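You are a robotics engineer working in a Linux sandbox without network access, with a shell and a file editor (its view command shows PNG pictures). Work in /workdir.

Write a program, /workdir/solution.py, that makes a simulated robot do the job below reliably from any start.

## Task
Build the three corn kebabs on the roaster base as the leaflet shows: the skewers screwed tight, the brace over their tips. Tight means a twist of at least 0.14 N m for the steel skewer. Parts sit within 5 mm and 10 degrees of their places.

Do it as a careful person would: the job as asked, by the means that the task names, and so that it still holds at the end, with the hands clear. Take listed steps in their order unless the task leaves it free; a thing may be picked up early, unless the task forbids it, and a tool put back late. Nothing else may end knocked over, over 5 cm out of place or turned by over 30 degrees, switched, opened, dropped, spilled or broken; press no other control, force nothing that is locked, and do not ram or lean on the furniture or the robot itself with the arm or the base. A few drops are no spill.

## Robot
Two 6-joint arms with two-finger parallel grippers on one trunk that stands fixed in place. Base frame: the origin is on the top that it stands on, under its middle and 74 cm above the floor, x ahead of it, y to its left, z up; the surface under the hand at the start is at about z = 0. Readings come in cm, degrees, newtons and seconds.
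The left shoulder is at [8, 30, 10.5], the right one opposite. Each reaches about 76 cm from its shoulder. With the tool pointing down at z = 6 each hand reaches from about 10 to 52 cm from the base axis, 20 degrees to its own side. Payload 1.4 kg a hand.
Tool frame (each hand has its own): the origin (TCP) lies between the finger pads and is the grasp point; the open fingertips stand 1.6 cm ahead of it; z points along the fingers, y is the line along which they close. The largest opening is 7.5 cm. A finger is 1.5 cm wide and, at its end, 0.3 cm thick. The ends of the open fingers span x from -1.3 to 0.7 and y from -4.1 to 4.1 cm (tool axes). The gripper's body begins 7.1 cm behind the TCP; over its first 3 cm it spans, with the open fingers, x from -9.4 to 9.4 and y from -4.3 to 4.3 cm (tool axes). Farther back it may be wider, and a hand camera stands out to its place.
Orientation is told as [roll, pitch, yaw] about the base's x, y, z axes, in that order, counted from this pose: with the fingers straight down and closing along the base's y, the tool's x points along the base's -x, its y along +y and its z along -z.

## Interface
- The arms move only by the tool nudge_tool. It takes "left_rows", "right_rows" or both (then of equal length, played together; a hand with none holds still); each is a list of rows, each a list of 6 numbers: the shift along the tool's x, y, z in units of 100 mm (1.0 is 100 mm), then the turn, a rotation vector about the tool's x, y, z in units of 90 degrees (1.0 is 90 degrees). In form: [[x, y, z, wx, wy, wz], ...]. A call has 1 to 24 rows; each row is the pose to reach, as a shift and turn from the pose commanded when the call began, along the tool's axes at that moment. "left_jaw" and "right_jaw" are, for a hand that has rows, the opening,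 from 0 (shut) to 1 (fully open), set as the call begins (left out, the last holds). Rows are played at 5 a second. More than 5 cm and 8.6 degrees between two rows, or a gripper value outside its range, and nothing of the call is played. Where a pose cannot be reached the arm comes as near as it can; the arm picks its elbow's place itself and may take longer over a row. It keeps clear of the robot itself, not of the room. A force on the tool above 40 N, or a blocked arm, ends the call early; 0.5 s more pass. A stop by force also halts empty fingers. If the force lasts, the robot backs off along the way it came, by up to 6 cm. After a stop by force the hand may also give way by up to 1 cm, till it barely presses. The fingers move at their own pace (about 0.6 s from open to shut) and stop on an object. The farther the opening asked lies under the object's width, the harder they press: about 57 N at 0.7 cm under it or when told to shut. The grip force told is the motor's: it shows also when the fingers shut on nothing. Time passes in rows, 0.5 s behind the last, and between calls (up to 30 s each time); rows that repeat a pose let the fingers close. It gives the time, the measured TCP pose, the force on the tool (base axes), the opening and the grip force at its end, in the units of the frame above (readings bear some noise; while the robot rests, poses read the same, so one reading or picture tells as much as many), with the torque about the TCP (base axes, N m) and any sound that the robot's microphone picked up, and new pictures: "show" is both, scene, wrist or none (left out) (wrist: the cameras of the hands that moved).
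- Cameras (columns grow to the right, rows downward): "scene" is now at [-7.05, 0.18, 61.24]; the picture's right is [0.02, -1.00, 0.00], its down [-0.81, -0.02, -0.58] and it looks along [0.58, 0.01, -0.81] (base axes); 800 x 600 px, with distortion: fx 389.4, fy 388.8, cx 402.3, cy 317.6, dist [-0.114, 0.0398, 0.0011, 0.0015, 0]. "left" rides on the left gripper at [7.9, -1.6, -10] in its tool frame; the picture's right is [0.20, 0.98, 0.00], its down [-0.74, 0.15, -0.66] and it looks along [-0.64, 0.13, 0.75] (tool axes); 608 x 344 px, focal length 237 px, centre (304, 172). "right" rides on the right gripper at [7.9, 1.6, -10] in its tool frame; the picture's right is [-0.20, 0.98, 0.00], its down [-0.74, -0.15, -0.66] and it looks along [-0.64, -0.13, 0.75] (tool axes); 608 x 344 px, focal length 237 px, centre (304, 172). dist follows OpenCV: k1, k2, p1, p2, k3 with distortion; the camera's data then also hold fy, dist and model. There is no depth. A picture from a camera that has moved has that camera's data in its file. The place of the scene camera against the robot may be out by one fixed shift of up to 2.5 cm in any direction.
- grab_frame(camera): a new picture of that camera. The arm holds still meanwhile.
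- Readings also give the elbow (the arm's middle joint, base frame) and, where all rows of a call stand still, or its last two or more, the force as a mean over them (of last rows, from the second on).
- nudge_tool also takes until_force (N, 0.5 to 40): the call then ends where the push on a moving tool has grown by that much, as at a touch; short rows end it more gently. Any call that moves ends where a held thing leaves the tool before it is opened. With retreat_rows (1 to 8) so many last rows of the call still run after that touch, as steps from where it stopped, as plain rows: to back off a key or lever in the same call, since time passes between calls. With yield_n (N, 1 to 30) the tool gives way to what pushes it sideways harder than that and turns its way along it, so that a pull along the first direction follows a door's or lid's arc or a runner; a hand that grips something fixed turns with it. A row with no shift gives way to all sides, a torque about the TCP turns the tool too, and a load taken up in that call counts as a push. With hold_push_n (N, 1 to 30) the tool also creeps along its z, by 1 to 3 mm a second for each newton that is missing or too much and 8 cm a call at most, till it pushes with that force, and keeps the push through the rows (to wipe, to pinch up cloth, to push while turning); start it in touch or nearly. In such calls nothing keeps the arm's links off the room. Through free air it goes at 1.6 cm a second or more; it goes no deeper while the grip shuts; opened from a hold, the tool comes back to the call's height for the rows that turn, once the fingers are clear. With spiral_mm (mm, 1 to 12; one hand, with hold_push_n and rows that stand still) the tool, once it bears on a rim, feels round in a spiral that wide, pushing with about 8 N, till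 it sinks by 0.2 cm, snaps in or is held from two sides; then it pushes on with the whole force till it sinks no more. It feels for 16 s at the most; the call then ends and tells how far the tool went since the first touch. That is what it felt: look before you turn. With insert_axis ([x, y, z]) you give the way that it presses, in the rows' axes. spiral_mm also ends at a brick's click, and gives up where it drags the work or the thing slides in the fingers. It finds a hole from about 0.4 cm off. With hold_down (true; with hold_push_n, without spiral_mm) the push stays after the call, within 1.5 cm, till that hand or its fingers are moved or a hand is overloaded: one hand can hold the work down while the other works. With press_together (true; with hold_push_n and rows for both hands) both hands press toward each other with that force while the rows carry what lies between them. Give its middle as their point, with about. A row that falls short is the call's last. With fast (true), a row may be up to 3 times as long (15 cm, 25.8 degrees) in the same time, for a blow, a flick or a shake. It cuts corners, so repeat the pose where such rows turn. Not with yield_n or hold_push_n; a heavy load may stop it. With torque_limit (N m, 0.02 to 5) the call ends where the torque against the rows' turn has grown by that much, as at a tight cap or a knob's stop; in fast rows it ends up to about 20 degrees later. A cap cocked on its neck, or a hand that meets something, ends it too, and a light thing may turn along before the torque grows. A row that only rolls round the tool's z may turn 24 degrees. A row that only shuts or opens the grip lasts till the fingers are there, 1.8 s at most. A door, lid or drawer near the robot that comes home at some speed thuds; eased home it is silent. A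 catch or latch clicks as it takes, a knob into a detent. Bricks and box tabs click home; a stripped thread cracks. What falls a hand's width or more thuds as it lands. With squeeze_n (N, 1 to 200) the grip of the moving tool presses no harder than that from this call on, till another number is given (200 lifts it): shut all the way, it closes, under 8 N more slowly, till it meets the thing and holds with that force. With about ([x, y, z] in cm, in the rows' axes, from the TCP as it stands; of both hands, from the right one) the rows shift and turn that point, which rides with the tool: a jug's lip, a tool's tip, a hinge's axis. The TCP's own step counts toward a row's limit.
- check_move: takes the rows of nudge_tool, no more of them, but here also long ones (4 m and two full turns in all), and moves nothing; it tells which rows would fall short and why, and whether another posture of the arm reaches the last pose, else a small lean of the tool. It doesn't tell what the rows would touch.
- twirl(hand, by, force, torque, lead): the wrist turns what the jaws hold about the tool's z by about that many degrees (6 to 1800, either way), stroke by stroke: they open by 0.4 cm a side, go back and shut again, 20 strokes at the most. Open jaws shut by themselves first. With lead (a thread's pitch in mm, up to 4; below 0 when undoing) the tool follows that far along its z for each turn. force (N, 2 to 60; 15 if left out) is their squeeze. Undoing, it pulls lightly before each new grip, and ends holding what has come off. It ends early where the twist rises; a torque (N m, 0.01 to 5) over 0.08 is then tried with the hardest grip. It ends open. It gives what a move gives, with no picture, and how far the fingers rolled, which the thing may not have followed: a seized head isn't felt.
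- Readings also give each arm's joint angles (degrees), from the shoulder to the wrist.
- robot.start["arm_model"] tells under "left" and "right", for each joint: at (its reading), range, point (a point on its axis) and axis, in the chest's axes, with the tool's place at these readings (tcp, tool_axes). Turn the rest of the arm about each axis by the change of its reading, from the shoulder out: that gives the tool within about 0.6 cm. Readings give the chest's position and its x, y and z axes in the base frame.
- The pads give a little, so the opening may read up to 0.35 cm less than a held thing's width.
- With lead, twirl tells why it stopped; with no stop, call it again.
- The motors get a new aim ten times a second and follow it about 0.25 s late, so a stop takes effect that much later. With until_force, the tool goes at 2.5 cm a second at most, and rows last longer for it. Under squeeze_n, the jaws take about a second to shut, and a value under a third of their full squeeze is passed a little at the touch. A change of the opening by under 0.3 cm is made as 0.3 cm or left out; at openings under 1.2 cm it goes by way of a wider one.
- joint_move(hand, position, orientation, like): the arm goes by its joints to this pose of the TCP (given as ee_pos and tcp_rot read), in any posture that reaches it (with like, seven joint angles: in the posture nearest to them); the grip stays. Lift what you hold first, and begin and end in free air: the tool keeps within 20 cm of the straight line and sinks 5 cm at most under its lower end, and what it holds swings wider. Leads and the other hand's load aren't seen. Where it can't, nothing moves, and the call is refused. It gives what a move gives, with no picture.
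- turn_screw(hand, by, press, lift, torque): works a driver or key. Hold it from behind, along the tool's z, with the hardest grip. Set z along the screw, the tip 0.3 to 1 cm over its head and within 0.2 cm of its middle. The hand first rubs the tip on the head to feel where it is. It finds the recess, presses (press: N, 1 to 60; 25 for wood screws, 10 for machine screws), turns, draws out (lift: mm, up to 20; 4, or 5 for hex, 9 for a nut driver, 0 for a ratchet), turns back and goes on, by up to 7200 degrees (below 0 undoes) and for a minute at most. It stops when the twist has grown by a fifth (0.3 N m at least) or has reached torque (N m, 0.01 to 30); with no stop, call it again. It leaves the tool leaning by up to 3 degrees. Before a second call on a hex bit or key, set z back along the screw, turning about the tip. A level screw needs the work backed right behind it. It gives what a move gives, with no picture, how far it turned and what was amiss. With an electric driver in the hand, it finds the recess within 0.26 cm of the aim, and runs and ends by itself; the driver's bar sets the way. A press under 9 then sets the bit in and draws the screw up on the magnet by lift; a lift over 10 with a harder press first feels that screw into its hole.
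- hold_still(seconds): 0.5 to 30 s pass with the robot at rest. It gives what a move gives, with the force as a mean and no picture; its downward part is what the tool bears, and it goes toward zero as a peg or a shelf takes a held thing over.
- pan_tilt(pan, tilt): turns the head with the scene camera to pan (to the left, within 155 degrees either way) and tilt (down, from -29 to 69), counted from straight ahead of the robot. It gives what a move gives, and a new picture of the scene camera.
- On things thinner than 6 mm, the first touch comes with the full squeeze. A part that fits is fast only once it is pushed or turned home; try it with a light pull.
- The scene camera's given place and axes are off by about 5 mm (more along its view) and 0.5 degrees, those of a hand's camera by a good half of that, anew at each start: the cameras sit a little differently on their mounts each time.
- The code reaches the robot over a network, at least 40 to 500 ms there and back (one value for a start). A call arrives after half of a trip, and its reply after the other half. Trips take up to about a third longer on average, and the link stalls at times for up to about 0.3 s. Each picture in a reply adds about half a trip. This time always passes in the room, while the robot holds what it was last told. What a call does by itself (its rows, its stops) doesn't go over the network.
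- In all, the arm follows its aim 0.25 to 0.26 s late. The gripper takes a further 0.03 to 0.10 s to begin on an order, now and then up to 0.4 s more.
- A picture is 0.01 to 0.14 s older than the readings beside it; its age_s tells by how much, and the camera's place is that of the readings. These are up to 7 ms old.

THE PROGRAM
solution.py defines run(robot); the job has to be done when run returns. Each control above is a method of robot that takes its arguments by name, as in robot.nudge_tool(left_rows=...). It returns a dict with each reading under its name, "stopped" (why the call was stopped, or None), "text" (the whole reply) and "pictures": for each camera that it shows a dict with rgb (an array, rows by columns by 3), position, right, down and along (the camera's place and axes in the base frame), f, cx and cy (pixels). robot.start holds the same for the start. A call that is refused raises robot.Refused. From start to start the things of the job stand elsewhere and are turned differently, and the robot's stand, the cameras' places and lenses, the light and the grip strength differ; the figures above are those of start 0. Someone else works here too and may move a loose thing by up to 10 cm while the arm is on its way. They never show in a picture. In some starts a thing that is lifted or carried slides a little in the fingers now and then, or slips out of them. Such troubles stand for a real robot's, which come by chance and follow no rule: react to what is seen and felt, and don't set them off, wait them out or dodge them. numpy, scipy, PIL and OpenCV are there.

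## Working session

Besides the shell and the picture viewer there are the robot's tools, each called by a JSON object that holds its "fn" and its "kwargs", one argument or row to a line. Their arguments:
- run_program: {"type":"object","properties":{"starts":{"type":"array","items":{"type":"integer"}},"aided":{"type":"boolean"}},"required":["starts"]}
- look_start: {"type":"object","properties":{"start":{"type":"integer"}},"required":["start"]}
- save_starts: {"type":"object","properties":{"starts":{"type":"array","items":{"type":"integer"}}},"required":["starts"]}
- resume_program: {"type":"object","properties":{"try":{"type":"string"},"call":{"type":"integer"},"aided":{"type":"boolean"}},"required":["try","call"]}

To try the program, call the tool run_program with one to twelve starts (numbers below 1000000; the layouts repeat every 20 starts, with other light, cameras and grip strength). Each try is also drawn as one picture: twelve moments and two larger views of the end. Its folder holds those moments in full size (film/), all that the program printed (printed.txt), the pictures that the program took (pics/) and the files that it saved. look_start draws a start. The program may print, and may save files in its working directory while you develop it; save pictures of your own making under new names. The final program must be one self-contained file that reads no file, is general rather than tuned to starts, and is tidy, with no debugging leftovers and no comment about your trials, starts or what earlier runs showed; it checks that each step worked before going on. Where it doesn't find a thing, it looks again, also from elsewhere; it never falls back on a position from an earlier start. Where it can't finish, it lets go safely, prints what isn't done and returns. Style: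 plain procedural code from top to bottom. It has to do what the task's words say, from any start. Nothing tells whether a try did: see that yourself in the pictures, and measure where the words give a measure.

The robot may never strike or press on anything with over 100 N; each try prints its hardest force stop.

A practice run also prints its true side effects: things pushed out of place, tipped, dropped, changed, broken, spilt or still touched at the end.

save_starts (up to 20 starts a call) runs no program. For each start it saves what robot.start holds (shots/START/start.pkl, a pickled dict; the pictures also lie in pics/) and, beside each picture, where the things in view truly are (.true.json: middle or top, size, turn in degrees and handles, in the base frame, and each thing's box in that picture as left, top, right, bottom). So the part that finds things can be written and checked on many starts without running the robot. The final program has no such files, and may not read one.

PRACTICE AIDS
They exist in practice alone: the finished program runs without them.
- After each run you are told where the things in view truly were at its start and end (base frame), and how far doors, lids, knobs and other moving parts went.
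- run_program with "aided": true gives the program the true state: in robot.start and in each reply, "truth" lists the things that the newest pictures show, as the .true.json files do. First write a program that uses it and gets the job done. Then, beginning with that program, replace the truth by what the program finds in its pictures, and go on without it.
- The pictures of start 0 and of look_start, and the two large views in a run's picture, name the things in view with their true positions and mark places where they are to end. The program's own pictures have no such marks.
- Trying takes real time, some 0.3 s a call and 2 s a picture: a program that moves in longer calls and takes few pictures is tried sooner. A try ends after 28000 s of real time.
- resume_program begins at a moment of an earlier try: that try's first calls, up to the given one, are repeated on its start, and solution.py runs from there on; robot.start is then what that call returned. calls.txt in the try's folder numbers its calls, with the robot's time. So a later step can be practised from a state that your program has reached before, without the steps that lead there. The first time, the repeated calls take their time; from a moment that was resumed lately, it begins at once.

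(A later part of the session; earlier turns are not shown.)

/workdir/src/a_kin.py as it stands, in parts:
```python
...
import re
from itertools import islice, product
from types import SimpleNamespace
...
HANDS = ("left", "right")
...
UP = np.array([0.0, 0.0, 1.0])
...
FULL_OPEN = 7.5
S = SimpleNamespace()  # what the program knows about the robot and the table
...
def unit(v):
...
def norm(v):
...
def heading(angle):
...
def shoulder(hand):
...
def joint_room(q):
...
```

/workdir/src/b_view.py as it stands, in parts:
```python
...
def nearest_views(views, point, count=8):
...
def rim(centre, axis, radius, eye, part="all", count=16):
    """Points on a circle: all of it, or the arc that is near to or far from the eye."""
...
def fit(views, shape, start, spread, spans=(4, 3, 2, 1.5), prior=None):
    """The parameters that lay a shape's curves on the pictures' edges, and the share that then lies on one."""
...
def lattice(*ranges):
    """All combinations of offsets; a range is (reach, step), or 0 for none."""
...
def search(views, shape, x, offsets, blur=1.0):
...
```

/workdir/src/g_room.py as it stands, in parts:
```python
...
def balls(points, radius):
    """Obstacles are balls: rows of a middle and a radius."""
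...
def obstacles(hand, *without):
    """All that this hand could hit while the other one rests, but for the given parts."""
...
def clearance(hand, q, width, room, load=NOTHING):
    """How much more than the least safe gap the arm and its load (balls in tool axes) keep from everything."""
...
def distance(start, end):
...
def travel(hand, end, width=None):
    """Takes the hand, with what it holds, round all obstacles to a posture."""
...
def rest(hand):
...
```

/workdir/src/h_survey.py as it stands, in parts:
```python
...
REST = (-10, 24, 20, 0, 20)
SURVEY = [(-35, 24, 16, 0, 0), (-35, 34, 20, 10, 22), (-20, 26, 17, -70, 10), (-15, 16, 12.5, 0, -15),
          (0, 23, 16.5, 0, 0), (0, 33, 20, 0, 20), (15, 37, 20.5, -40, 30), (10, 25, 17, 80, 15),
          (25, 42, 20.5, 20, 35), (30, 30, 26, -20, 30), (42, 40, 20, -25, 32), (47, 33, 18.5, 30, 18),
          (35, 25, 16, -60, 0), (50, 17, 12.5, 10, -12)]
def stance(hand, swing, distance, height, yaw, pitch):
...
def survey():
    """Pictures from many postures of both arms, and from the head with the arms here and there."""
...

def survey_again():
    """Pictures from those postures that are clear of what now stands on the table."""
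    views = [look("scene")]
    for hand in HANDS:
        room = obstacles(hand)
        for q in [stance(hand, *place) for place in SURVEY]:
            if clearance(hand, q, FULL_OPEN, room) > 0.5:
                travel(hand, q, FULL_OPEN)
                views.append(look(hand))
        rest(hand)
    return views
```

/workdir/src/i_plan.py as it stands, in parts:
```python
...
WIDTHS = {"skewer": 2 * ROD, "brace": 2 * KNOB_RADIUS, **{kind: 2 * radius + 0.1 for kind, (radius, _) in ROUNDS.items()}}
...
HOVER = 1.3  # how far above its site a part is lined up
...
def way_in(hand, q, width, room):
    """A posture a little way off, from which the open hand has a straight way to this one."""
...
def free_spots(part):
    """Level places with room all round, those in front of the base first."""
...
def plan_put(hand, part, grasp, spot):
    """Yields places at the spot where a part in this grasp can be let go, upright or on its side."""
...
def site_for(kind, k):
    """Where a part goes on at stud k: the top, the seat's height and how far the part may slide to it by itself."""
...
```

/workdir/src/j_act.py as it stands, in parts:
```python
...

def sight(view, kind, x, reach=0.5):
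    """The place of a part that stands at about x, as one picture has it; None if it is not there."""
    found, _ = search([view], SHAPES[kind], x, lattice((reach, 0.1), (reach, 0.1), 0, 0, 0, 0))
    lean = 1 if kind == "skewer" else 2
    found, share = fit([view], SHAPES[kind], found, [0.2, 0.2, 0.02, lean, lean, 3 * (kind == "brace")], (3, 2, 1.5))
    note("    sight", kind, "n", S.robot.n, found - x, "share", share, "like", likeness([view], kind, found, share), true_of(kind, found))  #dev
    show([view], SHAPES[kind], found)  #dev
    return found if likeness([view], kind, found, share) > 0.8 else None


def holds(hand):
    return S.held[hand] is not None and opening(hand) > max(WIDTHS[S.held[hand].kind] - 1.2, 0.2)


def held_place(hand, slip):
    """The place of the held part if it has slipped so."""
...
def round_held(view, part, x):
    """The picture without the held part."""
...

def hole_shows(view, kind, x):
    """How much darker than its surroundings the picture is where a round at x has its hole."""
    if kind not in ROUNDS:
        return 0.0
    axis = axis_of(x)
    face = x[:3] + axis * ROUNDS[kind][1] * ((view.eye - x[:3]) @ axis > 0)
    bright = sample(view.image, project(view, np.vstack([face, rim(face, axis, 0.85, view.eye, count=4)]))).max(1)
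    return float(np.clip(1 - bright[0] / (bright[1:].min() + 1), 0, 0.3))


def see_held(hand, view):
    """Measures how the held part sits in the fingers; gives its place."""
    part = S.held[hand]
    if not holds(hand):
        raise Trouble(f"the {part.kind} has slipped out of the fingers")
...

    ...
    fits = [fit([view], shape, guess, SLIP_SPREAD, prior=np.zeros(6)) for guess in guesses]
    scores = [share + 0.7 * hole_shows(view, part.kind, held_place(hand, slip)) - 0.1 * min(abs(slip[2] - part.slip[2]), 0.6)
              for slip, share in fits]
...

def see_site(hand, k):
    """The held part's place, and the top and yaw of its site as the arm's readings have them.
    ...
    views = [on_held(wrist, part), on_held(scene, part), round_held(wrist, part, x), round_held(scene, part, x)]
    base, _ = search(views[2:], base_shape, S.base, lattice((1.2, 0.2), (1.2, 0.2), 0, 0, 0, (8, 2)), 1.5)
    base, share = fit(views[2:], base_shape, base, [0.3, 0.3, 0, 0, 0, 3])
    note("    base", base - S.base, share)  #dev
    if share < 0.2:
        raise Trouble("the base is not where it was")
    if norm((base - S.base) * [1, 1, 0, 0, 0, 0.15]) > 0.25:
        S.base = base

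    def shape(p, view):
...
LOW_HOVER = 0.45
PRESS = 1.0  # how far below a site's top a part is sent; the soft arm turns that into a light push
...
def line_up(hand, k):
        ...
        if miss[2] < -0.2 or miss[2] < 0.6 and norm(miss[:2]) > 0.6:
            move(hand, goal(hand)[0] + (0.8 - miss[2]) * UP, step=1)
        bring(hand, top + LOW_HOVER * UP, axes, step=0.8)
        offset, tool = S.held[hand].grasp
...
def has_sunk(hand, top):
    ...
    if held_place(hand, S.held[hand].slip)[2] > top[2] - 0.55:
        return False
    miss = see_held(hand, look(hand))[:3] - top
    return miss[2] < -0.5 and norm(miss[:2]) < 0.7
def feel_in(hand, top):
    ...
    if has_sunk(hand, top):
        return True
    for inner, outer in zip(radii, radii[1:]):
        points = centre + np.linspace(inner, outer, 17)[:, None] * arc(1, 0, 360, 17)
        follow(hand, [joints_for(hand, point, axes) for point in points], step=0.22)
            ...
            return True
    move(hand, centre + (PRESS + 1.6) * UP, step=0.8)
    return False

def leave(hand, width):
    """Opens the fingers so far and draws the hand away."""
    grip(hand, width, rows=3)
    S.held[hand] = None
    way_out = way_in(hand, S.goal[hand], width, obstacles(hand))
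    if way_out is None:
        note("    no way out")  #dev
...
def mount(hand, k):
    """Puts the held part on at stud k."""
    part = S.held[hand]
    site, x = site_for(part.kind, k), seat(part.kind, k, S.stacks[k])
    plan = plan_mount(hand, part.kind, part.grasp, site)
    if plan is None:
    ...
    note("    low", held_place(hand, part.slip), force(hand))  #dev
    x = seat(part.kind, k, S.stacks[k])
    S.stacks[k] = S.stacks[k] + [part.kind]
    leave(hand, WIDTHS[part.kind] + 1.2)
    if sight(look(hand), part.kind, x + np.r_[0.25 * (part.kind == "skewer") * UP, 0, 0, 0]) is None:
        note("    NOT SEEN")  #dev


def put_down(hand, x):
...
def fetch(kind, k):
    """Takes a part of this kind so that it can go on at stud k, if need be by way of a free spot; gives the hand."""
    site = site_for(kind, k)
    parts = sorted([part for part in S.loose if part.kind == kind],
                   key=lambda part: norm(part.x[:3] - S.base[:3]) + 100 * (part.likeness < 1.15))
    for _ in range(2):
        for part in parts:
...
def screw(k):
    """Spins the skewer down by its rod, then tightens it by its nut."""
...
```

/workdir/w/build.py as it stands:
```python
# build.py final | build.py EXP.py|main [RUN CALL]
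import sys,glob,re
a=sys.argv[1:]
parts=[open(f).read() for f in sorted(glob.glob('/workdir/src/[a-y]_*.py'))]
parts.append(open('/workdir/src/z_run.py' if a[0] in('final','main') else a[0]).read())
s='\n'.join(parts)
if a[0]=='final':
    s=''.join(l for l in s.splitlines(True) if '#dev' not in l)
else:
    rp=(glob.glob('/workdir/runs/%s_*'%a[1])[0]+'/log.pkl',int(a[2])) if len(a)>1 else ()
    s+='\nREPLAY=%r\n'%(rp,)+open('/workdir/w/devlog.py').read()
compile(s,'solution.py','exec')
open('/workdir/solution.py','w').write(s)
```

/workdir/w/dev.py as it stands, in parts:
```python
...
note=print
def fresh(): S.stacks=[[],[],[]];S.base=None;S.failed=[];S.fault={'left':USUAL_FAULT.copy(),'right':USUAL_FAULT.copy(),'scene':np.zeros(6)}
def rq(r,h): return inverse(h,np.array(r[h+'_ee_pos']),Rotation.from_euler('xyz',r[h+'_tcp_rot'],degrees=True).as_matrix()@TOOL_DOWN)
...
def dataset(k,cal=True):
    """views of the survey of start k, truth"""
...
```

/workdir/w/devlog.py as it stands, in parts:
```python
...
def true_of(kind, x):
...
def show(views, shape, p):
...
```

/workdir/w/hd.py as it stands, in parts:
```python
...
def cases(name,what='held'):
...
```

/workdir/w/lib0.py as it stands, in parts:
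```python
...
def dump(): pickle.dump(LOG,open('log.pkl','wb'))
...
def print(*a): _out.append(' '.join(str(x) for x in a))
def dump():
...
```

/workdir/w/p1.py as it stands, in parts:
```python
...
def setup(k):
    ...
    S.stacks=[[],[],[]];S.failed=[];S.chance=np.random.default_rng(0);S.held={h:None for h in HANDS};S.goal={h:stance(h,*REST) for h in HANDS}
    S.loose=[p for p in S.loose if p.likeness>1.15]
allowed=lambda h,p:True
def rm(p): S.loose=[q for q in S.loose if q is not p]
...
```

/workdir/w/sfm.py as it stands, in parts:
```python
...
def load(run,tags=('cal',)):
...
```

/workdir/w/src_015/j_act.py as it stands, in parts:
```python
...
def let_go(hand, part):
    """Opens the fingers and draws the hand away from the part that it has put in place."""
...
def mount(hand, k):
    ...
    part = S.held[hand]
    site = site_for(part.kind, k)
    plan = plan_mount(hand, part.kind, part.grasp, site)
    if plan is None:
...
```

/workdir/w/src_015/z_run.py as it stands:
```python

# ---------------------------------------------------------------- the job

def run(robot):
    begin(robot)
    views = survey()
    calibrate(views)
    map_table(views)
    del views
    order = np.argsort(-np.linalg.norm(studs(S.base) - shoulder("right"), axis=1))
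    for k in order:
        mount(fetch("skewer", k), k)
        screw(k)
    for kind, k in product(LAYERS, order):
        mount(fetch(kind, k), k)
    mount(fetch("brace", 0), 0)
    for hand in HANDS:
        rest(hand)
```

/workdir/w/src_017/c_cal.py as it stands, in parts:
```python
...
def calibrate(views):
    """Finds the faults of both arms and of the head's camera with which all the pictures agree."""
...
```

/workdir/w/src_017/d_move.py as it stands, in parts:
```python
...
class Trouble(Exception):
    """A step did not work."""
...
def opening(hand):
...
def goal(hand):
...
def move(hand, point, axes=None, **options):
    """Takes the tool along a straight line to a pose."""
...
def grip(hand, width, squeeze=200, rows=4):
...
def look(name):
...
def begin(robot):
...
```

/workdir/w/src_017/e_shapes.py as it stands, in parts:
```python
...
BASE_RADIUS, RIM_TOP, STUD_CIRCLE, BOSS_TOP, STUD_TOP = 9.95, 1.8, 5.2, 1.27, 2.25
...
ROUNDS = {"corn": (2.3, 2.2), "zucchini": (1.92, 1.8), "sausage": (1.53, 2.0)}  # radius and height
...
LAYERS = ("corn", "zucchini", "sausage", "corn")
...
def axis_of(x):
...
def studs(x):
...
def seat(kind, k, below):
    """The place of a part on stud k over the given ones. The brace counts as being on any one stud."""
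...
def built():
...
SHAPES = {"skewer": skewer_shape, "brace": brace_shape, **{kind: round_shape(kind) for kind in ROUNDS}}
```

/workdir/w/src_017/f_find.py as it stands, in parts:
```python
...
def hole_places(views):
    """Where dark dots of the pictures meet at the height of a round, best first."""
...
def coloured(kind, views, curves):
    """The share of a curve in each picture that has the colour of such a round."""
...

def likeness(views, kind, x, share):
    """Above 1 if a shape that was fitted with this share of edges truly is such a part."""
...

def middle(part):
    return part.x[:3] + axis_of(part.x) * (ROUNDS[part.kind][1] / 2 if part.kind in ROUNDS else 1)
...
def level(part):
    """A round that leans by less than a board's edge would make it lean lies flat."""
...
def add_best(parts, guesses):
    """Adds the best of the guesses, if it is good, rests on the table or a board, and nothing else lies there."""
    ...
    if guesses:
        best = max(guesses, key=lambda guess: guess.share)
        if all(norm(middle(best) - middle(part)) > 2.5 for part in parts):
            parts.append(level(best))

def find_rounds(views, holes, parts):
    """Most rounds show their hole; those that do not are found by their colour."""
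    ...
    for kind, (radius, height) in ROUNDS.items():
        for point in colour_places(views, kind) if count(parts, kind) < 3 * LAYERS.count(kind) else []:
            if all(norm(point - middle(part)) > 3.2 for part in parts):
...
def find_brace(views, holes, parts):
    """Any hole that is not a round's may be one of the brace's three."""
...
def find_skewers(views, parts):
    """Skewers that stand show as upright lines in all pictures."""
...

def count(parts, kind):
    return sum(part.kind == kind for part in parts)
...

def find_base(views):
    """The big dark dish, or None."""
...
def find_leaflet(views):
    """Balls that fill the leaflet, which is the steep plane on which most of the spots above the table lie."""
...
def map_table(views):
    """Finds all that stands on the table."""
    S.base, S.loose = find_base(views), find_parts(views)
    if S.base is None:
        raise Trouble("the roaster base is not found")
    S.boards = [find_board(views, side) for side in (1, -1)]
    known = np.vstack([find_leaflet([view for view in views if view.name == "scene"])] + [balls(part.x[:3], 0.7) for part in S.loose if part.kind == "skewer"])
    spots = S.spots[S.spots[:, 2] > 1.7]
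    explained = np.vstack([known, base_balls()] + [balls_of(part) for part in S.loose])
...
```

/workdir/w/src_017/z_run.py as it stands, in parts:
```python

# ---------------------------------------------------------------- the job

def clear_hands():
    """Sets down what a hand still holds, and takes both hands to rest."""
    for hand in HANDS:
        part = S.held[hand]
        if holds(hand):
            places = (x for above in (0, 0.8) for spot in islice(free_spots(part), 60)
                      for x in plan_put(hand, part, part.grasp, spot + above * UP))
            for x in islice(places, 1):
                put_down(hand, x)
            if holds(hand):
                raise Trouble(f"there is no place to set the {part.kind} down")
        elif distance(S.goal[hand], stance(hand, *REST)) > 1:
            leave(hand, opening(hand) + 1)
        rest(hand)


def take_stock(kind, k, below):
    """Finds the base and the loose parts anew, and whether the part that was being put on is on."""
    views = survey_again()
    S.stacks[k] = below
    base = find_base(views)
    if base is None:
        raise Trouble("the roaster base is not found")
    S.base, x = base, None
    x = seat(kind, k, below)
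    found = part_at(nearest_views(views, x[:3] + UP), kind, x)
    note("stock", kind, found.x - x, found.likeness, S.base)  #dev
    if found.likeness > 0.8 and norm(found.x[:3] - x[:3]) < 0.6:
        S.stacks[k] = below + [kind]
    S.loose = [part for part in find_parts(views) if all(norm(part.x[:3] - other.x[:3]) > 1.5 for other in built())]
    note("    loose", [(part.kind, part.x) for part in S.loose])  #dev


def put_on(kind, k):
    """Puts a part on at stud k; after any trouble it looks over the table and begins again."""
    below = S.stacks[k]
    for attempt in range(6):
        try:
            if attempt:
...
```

```bash
cd /workdir && cat > w/t40.py <<'EOF'
exec(open('w/hd.py').read())
R=[];rng=np.random.default_rng(0)
note=lambda *a:None
for name in sys.argv[1:]:
  for i,c in enumerate(cases(name)):
    p=c.part
    if not c.both or not holds(c.hand) or i%2 or (p.kind=='brace' and i%6): continue
    x=held_place(c.hand,p.slip)
    views=[round_held(c.wrist,p,x),round_held(c.scene,p,x)]
    row=[]
    for shift in (0,0.5,1.0):
        b0=S.base0+np.r_[heading(rng.uniform(0,360))*shift,0,0,shift*rng.uniform(-4,4)]
        bo,old=fit(views,base_shape,b0,[0.05,0.05,0,0,0,0.4],(1.5,1.5))
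        b,_=search(views,base_shape,b0,lattice((1.2,0.2),(1.2,0.2),0,0,0,(8,2)),1.5)
        b,new=fit(views,base_shape,b,[0.3,0.3,0,0,0,3])
        row+=[old,new,norm((b-b0)*[1,1,0,0,0,.1]),norm((b-S.base0)*[1,1,0,0,0,.1])]
    R.append((name,c.n,p.kind,sum(map(len,S.stacks)),np.array(row)))
pickle.dump(R,open('w/r%s.pkl'%sys.argv[1],'wb'))
EOF
(OMP_NUM_THREADS=1 python3 w/t40.py 017_start0 017_start2 017_start5 017_start12 & OMP_NUM_THREADS=1 python3 w/t40.py 017_start1 017_start7 017_start18; wait)
cat > w/t41.py <<'EOF'
import pickle,numpy as np
np.set_printoptions(precision=2,suppress=True,linewidth=200)
R=pickle.load(open('/workdir/w/r017_start0.pkl','rb'))+pickle.load(open('/workdir/w/r017_start1.pkl','rb'))
for lo,hi in((0,3),(3,6),(6,12),(12,15),(15,16)):
    A=np.array([r[4] for r in R if lo<=r[3]<hi]);print(lo,len(A))
    for j in(0,4,8):
        print('   old',np.percentile(A[:,j],[0,10,50,100]),'new',np.percentile(A[:,j+1],[0,10,50]),'gain',np.percentile(A[:,j+1]-A[:,j],[0,10,50,90,100]),'err',np.percentile(A[:,j+3],[50,90,100]))
EOF
python3 w/t41.py
```

```text
0 32
   old [0.31 0.42 0.57 0.7 ] new [0.38 0.44 0.58] gain [-0.05 -0.03  0.01  0.05  0.07] err [0.09 0.19 0.32]
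   old [0.18 0.2  0.31 0.45] new [0.38 0.41 0.58] gain [0.09 0.16 0.26 0.34 0.37] err [0.09 0.23 0.33]
   old [0.08 0.11 0.17 0.28] new [0.36 0.41 0.57] gain [0.15 0.31 0.38 0.51 0.57] err [0.1  0.21 0.33]
3 29
   old [0.43 0.59 0.69 0.77] new [0.56 0.6  0.7 ] gain [-0.06 -0.03  0.01  0.05  0.15] err [0.1  0.18 0.23]
   old [0.28 0.33 0.39 0.6 ] new [0.5 0.6 0.7] gain [0.08 0.14 0.3  0.39 0.41] err [0.1  0.18 0.5 ]
   old [0.07 0.12 0.22 0.36] new [0.57 0.6  0.7 ] gain [0.29 0.35 0.48 0.55 0.64] err [0.1  0.17 0.25]
6 47
   old [0.49 0.57 0.68 0.78] new [0.49 0.6  0.69] gain [-0.16 -0.03  0.01  0.07  0.14] err [0.13 0.21 0.51]
   old [0.19 0.31 0.42 0.56] new [0.5  0.61 0.69] gain [0.02 0.15 0.3  0.36 0.48] err [0.12 0.21 0.25]
   old [0.09 0.14 0.21 0.48] new [0.48 0.61 0.69] gain [0.1  0.29 0.47 0.56 0.64] err [0.13 0.21 0.25]
12 31
   old [0.54 0.58 0.68 0.83] new [0.51 0.57 0.66] gain [-0.1  -0.05  0.    0.05  0.1 ] err [0.12 0.26 0.48]
   old [0.33 0.36 0.43 0.63] new [0.53 0.54 0.66] gain [0.01 0.12 0.23 0.39 0.47] err [0.13 0.31 0.55]
   old [0.12 0.18 0.23 0.44] new [0.43 0.55 0.68] gain [0.15 0.32 0.39 0.57 0.67] err [0.12 0.45 0.55]
15 20
   old [0.43 0.49 0.58 0.71] new [0.49 0.51 0.55] gain [-0.15 -0.08 -0.01  0.08  0.15] err [0.76 0.9  1.06]
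   old [0.25 0.31 0.38 0.57] new [0.46 0.51 0.59] gain [0.   0.11 0.21 0.26 0.34] err [0.8  0.88 1.03]
   old [0.19 0.25 0.32 0.44] new [0.45 0.49 0.57] gain [0.11 0.11 0.24 0.36 0.39] err [0.67 0.88 1.08]
```

```bash
cd /workdir && python3 - <<'EOF'
def sub(f,a,b,n=1):
    s=open(f).read(); assert s.count(a)>=1,(f,a); assert n!=1 or s.count(a)==1,(f,a,s.count(a)); open(f,'w').write(s.replace(a,b))
J='src/j_act.py'
s=open(J).read()
a=s.index('def hole_shows(');b=s.index('def see_held(')
hole=s[a:b];s=s[:a]+s[b:]
a=s.index('def sight(');b=s.index('def holds(')
s=s[:a]+hole.replace('''    """How much darker than its surroundings the picture is where a round at x has its hole."""''','''    """Up to 0.2, by how much darker than its surroundings the picture is where a round at x has its hole."""''').replace('return float(np.clip(1 - bright[0] / (bright[1:].min() + 1), 0, 0.3))','return 0.7 * float(np.clip(1 - bright[0] / (bright[1:].min() + 1), 0, 0.3))')+'''def sight(view, kind, x, reach=0.5):
    """The place of a part that stands at about x, as one picture has it; None if it is not there."""
    found, _ = search([view], SHAPES[kind], x, lattice((reach, 0.1), (reach, 0.1), 0, 0, 0, 0))
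    lean = 1 if kind == "skewer" else 2
    found, share = fit([view], SHAPES[kind], found, [0.2, 0.2, 0.02, lean, lean, 3 * (kind == "brace")], (3, 2, 1.5))
    note("    sight", kind, "n", S.robot.n, found - x, "share", share, hole_shows(view, kind, found), true_of(kind, found))  #dev
    show([view], SHAPES[kind], found)  #dev
    return found if share + hole_shows(view, kind, found) > (0.58 if kind in ROUNDS else 0.5) else None


'''+s[b:]
open(J,'w').write(s)
sub(J,'share + 0.7 * hole_shows(','share + hole_shows(')
sub(J,'''    base, _ = search(views[2:], base_shape, S.base, lattice((1.2, 0.2), (1.2, 0.2), 0, 0, 0, (8, 2)), 1.5)
    base, share = fit(views[2:], base_shape, base, [0.3, 0.3, 0, 0, 0, 3])
    note("    base", base - S.base, share)  #dev
    if share < 0.2:
        raise Trouble("the base is not where it was")
    if norm((base - S.base) * [1, 1, 0, 0, 0, 0.15]) > 0.25:
        S.base = base
''','''    base, _ = search(views[2:], base_shape, S.base, lattice((1.2, 0.2), (1.2, 0.2), 0, 0, 0, (8, 2)), 1.5)
    follow_base(views[2:], base)
''')
sub(J,'''def see_site(hand, k):''','''def follow_base(views, guess):
    """Takes a new place of the base if the pictures clearly have it there rather than at the old one."""
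    _, before = fit(views, base_shape, S.base, [0.05, 0.05, 0, 0, 0, 0.4], (1.5, 1.5))
    base, share = fit(views, base_shape, np.r_[guess[:2], S.base[2:5], guess[5]], [0.3, 0.3, 0, 0, 0, 3])
    note("    base", base - S.base, before, share)  #dev
    if share > max(before + 0.17, 0.35):
        note("    BASE MOVED")  #dev
        S.base = base
    elif before < 0.25:
        raise Trouble("the base is not where it was")


def see_site(hand, k):''')
sub(J,'''            move(hand, goal(hand)[0] + (0.8 - miss[2]) * UP, step=1)
''','''            move(hand, goal(hand)[0] + (HOVER - LOW_HOVER - miss[2]) * UP, step=1)
''')
sub(J,'move(hand, centre + (PRESS + 1.6) * UP, step=0.8)','move(hand, centre + (PRESS + HOVER) * UP, step=0.8)')
sub(J,'''    x = seat(part.kind, k, S.stacks[k])
    S.stacks[k] = S.stacks[k] + [part.kind]
    leave(hand, WIDTHS[part.kind] + 1.2)
    if sight(look(hand), part.kind, x + np.r_[0.25 * (part.kind == "skewer") * UP, 0, 0, 0]) is None:
        note("    NOT SEEN")  #dev
''','''    x = seat(part.kind, k, S.stacks[k]) + np.r_[0.25 * (part.kind == "skewer") * UP, 0, 0, 0]
    S.stacks[k] = S.stacks[k] + [part.kind]
    let_go(hand)
    seen = sight(look(hand), part.kind, x) is not None
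    leave(hand)
    if not seen and sight(look(hand), part.kind, x) is None:
        raise Trouble(f"the {part.kind} is not seen in its place")
''')
sub(J,'''    site, x = site_for(part.kind, k), seat(part.kind, k, S.stacks[k])
''','''    site = site_for(part.kind, k)
''')
sub(J,'''def leave(hand, width):
    """Opens the fingers so far and draws the hand away."""
    grip(hand, width, rows=3)
    S.held[hand] = None
    way_out = way_in(hand, S.goal[hand], width, obstacles(hand))
''','''def let_go(hand):
    grip(hand, WIDTHS[S.held[hand].kind] + 1.2, rows=3)
    S.held[hand] = None


def leave(hand):
    """Draws the open hand away."""
    way_out = way_in(hand, S.goal[hand], opening(hand), obstacles(hand))
''')
sub(J,'''    leave(hand, WIDTHS[part.kind] + 1.2)
    found = sight(look(hand), part.kind, x, 1.0)
''','''    let_go(hand)
    leave(hand)
    found = sight(look(hand), part.kind, x, 1.0)
''')
sub(J,'''    parts = sorted([part for part in S.loose if part.kind == kind],
                   key=lambda part: norm(part.x[:3] - S.base[:3]) + 100 * (part.likeness < 1.15))
''','''    parts = sorted([part for part in S.loose if part.kind == kind], key=lambda part: norm(part.x[:3] - S.base[:3]))
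''')
EOF
sed -n 1,12p w/t9.py; cat w/rp.py
```

```text
exec(open('w/dev.py').read())
for k in map(int,sys.argv[1:]):
    V,T=dataset(k);t0=time.process_time();map_table(V);P=S.loose
    print('start',k,'cpu %.1f'%(time.process_time()-t0),[count(P,n) for n in SHAPES],len(S.fixed),[(p.kind,round(p.share,2),round(p.col,2)) for p in P if p.likeness<1.3])
    pickle.dump((S.fault,S.base,S.loose,S.boards,S.fixed),open('w/cal/M%d.pkl'%k,'wb'))
# exec'd helper: replay(RUN, upto, code, hook) runs the run's own solution offline; returns its namespace
import glob,sys,os
def replay(name,upto=10**6,code=None,hook=None):
    d=glob.glob('/workdir/runs/'+name)[0]
    src=open(code or d+'/solution.py').read()
    ns={};exec(compile(src,'solution.py','exec'),ns)
    if hook: hook(ns)
    cwd=os.getcwd();os.chdir(d)
    ns['REPLAY']=(d+'/log.pkl',upto);ns['run'](None);os.chdir(cwd);return ns
```

```bash
cd /workdir && python3 - <<'EOF'
def sub(f,a,b,n=1):
    s=open(f).read(); assert s.count(a)>=1,(f,a); assert n!=1 or s.count(a)==1,(f,a,s.count(a)); open(f,'w').write(s.replace(a,b))
def between(f,a,b,new):
    s=open(f).read();i=s.index(a);j=s.index(b,i) if b else len(s);open(f,'w').write(s[:i]+new+s[j:])
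F='src/f_find.py'
between(F,'def likeness(','def middle(','''def colour_contrast(views, kind, x):
    """How much more the side of a round at x has its colour than what lies about it."""
    (radius, height), axis = ROUNDS[kind], axis_of(x)
    centre = x[:3] + axis * height / 2
    side = coloured(kind, views, [rim(centre, axis, radius, view.eye, "near")[3:-3] for view in views])
    return side - coloured(kind, views, [rim(centre, unit(view.eye - centre), radius + 1.3, view.eye) for view in views])


def part_at(views, kind, x):
    """Fits a part to the pictures, beginning at the place x. A likeness above 1 tells that it is there."""
    if not views:
        return SimpleNamespace(kind=kind, x=x, merit=0, likeness=0)
    spread = [0.3] * 3 + {"skewer": [2, 2, 0], "brace": [5, 5, 5]}.get(kind, [8, 8, 0])
    x, share = fit(views, SHAPES[kind], x, spread, (3, 2, 1.5, 1.5))
    if kind not in ROUNDS:
        return SimpleNamespace(kind=kind, x=x, merit=share, likeness=share / 0.5)
    colour = colour_contrast(views, kind, x)
    return SimpleNamespace(kind=kind, x=x, merit=share + colour / 3, likeness=min(share / 0.55, colour / 0.3))


''')
sub(F,'key=lambda guess: guess.share)','key=lambda guess: guess.merit)')
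sub(F,'if count(parts, kind) < 3 * LAYERS.count(kind) else []','if sum(part.kind == kind and part.merit > 0.85 for part in parts) < wanted(kind) else []')
between(F,'def count(parts, kind):','def find_base(','''def wanted(kind):
    """How many parts of this kind the job still needs."""
    return (1 if kind == "brace" else 3 * ("skewer", *LAYERS).count(kind)) - sum(stack.count(kind) for stack in S.stacks)


def find_parts(views):
    """The loose parts: of all that looks like one, as many of the best as the job still needs."""
    parts, holes = [], hole_places(views)
    find_skewers(views, parts)
    find_rounds(views, holes, parts)
    find_brace(views, holes, parts)
    for known in S.loose:
        add_best(parts, [part_at(nearest_views(views, middle(known), 6), known.kind, known.x)])
    parts.sort(key=lambda part: -part.merit)
    S.cands = parts  #dev
    return [part for kind in SHAPES for part in [part for part in parts if part.kind == kind][:wanted(kind)]]


''')
sub(F,'for part in parts):\n            parts.append(level(best))','for part in parts + built()):\n            parts.append(level(best))')
sub(F,'''    S.base, S.loose = find_base(views), find_parts(views)
    if S.base is None:
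        raise Trouble("the roaster base is not found")
''','''    S.base = find_base(views)
    if S.base is None:
        raise Trouble("the roaster base is not found")
    S.loose = find_parts(views)
''')
sub(F,'''    known = np.vstack([find_leaflet([view for view in views if view.name == "scene"])] + [balls(part.x[:3], 0.7) for part in S.loose if part.kind == "skewer"])
''','''    pins = balls([part.x[:3] for part in S.loose if part.kind == "skewer"], 0.7)
    known = np.vstack([find_leaflet([view for view in views if view.name == "scene"]), pins])
''')
H='src/h_survey.py'
between(H,'def survey_again(',None,'''def survey_again():
    """Pictures from new postures near the first ones, as far as they are clear of what now stands on the table."""
    views = [look("scene")]
    for hand in HANDS:
        room = obstacles(hand)
        for place in SURVEY:
            postures = (stance(hand, *S.chance.normal(place, [3, 1.5, 1, 12, 3])) for _ in range(12))
            for q in islice((q for q in postures if joint_room(q) > 2 and clearance(hand, q, FULL_OPEN, room) > 1.5
                             and allowed(hand, [q])), 1):
                travel(hand, q, FULL_OPEN)
                views.append(look(hand))
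        rest(hand)
    return views
''')
open('src/z_run.py','w').write('''
# ---------------------------------------------------------------- the job

def clear_hands():
    """Sets down what a hand still holds, and takes both hands to rest."""
    for hand in HANDS:
        part = S.held[hand]
        if holds(hand):
            places = (x for above in (0, 0.8) for spot in islice(free_spots(part), 60)
                      for x in plan_put(hand, part, part.grasp, spot + above * UP))
            x = next(places, None)
            if x is None:
                raise Trouble(f"there is no place to set the {part.kind} down")
            put_down(hand, x)
        elif distance(S.goal[hand], stance(hand, *REST)) > 1:
            S.held[hand] = None
            grip(hand, opening(hand) + 1, rows=3)
            leave(hand)
        rest(hand)


def take_stock(kind, k, below):
    """Finds the base and the loose parts anew, and whether the part that was being put on is on."""
    views = survey_again()
    S.stacks[k] = below
    guess = find_base(views)
    guess = S.base if guess is None else guess
    follow_base(nearest_views(views, guess[:3] + RIM_TOP * UP, 10), guess)
    x = seat(kind, k, below)
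    found = part_at(nearest_views(views, x[:3] + UP), kind, x)
    note("stock", kind, found.x - x, found.likeness, S.base)  #dev
    if found.likeness > 0.95 and norm(found.x[:3] - x[:3]) < 0.6:
        S.stacks[k] = below + [kind]
    S.loose = find_parts(views)
    note("    loose", [(part.kind, part.x) for part in S.loose])  #dev


def put_on(kind, k):
    """Puts a part on at stud k; after any trouble it looks over the table and begins again."""
    below = S.stacks[k]
    for attempt in range(6):
        try:
            if attempt:
                clear_hands()
                take_stock(kind, k, below)
            if S.stacks[k] == below:
                mount(fetch(kind, k), k)
            if kind == "skewer":
                screw(k)
            return
        except (Trouble, S.robot.Refused) as trouble:
            note("TROUBLE", trouble, "n", S.robot.n, "t", S.reply["time"])  #dev
            last = trouble
    raise Trouble(last)


def learn_table():
    """Calibrates the robot and finds all things, from a second survey if the first one does not do."""
    for _ in range(2):
        views = survey()
        if calibrate(views) and map_table(views):
            return
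    raise Trouble("the roaster base is not found")


def run(robot):
    begin(robot)
    left = [kind for kind in ("skewer", *LAYERS) for _ in range(3)] + ["brace"]
    try:
        learn_table()
        order = cycle(np.argsort(-np.linalg.norm(studs(S.base) - shoulder("right"), axis=1)))
        while left:
            put_on(left[0], next(order))
            left.pop(0)
    except (Trouble, robot.Refused) as trouble:
        print(f"Not done, because {trouble}. Still to be put on: {', '.join(left)}.")
    try:
        clear_hands()
    except (Trouble, robot.Refused) as trouble:
        print(f"The hands are not back at rest, because {trouble}.")
    note("DONE t", S.reply["time"], left)  #dev
''')
sub('src/a_kin.py','from itertools import islice, product','from itertools import cycle, islice, product')
sub(F,'''    """Finds all that stands on the table."""''','''    """Finds all that stands on the table; tells whether the base is among it."""''')
sub(F,'''        raise Trouble("the roaster base is not found")
    S.loose''','''        return False
    S.loose''')
s=open(F).read().rstrip('\n')+'\n    return True\n';open(F,'w').write(s)
sub('w/dev.py','S.failed=[];S.fault','S.failed=[];S.loose=[];S.fault')
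sub('w/p1.py','    S.loose=[p for p in S.loose if p.likeness>1.15]\n','')
open('w/t9.py','w').write('''exec(open('w/dev.py').read())
for k in map(int,sys.argv[1:]):
    V,T=dataset(k);t0=time.process_time();map_table(V);P=S.loose
    print('start',k,'cpu %.1f'%(time.process_time()-t0),[sum(p.kind==n for p in P) for n in SHAPES],len(S.fixed),'least',[round(min(p.merit for p in P if p.kind==n),2) for n in SHAPES],'dropped',[(p.kind,round(p.merit,2)) for p in S.cands if not any(p is q for q in P)])
    pickle.dump((S.fault,S.base,S.loose,S.boards,S.fixed),open('w/cal/M%d.pkl'%k,'wb'))
''')
EOF
grep -n "likeness(" src/*.py; export OMP_NUM_THREADS=1; (python3 w/t9.py 0 1 2 4 5 6 7 8 9 10 > w/a1.txt 2>&1 & python3 w/t9.py 11 12 13 14 15 16 17 18 19 > w/a2.txt 2>&1; wait); cat w/a1.txt w/a2.txt
```

```text
start 0 cpu 11.8 [3, 1, 6, 3, 3] 440 least [0.74, 0.9, np.float64(1.12), np.float64(1.13), np.float64(1.04)] dropped []
start 1 cpu 11.1 [3, 1, 6, 3, 3] 477 least [0.78, 0.74, np.float64(1.04), np.float64(1.03), np.float64(0.89)] dropped []
start 2 cpu 11.5 [3, 1, 6, 3, 3] 470 least [0.77, 0.88, np.float64(1.12), np.float64(1.16), np.float64(1.0)] dropped []
start 4 cpu 16.4 [3, 1, 6, 3, 3] 475 least [0.82, 0.88, np.float64(0.93), np.float64(1.18), np.float64(1.0)] dropped []
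start 5 cpu 15.8 [3, 1, 6, 3, 3] 450 least [0.78, 0.83, np.float64(1.1), np.float64(1.03), np.float64(0.93)] dropped []
start 6 cpu 13.1 [3, 1, 6, 3, 3] 437 least [0.82, 0.89, np.float64(1.11), np.float64(1.23), np.float64(1.19)] dropped []
start 7 cpu 14.6 [3, 1, 6, 3, 3] 429 least [0.75, 0.8, np.float64(1.11), np.float64(1.11), np.float64(0.93)] dropped [('sausage', np.float64(0.77))]
start 8 cpu 10.9 [3, 1, 6, 3, 3] 447 least [0.85, 0.73, np.float64(1.03), np.float64(1.07), np.float64(1.11)] dropped []
start 9 cpu 10.8 [3, 1, 6, 3, 3] 442 least [0.76, 0.85, np.float64(1.07), np.float64(1.15), np.float64(1.12)] dropped []
start 10 cpu 11.9 [3, 1, 6, 3, 3] 479 least [0.86, 0.84, np.float64(1.1), np.float64(1.21), np.float64(1.15)] dropped []
start 11 cpu 10.4 [3, 1, 6, 3, 3] 472 least [0.66, 0.74, np.float64(0.99), np.float64(1.05), np.float64(1.14)] dropped []
start 12 cpu 10.0 [3, 1, 6, 3, 3] 417 least [0.74, 0.9, np.float64(1.1), np.float64(1.06), np.float64(1.0)] dropped []
start 13 cpu 10.8 [3, 1, 6, 3, 3] 457 least [0.81, 0.87, np.float64(1.08), np.float64(1.13), np.float64(1.17)] dropped []
start 14 cpu 17.4 [3, 1, 6, 3, 3] 487 least [0.72, 0.74, np.float64(1.05), np.float64(1.13), np.float64(0.97)] dropped []
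start 15 cpu 11.9 [3, 1, 6, 3, 3] 413 least [0.77, 0.81, np.float64(1.13), np.float64(1.15), np.float64(1.1)] dropped []
start 16 cpu 12.9 [3, 1, 6, 3, 3] 460 least [0.8, 0.77, np.float64(1.12), np.float64(1.12), np.float64(1.18)] dropped []
start 17 cpu 11.1 [3, 1, 6, 3, 3] 464 least [0.79, 0.76, np.float64(1.09), np.float64(1.1), np.float64(1.11)] dropped []
start 18 cpu 12.2 [3, 1, 6, 3, 3] 474 least [0.8, 0.76, np.float64(0.96), np.float64(1.17), np.float64(1.18)] dropped []
start 19 cpu 11.7 [3, 1, 6, 3, 3] 470 least [0.7, 0.84, np.float64(1.05), np.float64(1.13), np.float64(0.97)] dropped []
```

```bash
cd /workdir && export OMP_NUM_THREADS=1; (python3 w/p1.py 0 1 2 4 5 6 7 8 9 10 > w/a1.txt 2>&1 & python3 w/p1.py 11 12 13 14 15 16 17 18 19 > w/a2.txt 2>&1; wait); cat w/a1.txt w/a2.txt | grep -E "start|NO|relay|lowhover|None|Error" | cut -c1-150
```

```text
start 0 [32.25 -0.33  0.06  0.    0.   -0.89]
    corn relay left [15.34 30.5   0.08  0.    0.    0.  ] -> [  16.      0.      0.      0.      0.   -111.57]
start 1 [36.04  7.35  0.1   0.    0.   -0.67]
    lowhover
start 2 [39.25  4.53  0.04  0.    0.   -2.28]
start 4 [39.71  8.42 -0.    0.    0.   -3.89]
start 5 [39.99 -0.56  0.01  0.    0.   -7.6 ]
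    lowhover
start 6 [32.69 18.53  0.06  0.    0.    0.06]
start 7 [37.45 -6.1   0.01  0.    0.    0.01]
    lowhover
    sausage relay right [32.56  4.41  1.59 -3.4  89.88  0.  ] -> [ 22.    -6.     1.53  49.92  74.88 -33.69]
    lowhover
start 8 [37.13  0.57 -0.06  0.    0.    0.11]
start 9 [36.62  5.69  0.04  0.    0.    0.66]
    lowhover
    lowhover
start 10 [39.53 13.55 -0.01  0.    0.   -0.65]
start 11 [39.46 12.56  0.02  0.    0.   -3.41]
    lowhover
start 12 [37.66 -6.72 -0.03  0.    0.   -0.82]
    lowhover
    lowhover
    lowhover
start 13 [38.24  7.86  0.02  0.    0.   -2.85]
    lowhover
start 14 [37.78 14.97  0.05  0.    0.   -8.57]
    lowhover
start 15 [41.27 -4.86 -0.1   0.    0.    2.17]
    lowhover
    lowhover
    lowhover
start 16 [39.36  9.97  0.08  0.    0.   -1.06]
start 17 [32.24  3.94  0.06  0.    0.    0.78]
start 18 [32.94  8.16  0.01  0.    0.    6.58]
    lowhover
    lowhover
    corn relay left [13.94 37.07 -0.1   0.    0.    0.  ] -> [  16.      8.      0.      0.      0.   -145.56]
start 19 [32.5   9.04  0.04  0.    0.   -0.21]
    lowhover
    lowhover
```

```bash
cd /workdir; python3 w/build.py main && python3 -m pyflakes solution.py 2>/dev/null | head; df -h /workdir | tail -1; du -sh runs
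```

```text
/dev/vda        252G  5.3G   76G   7% /
3.7G	runs
```

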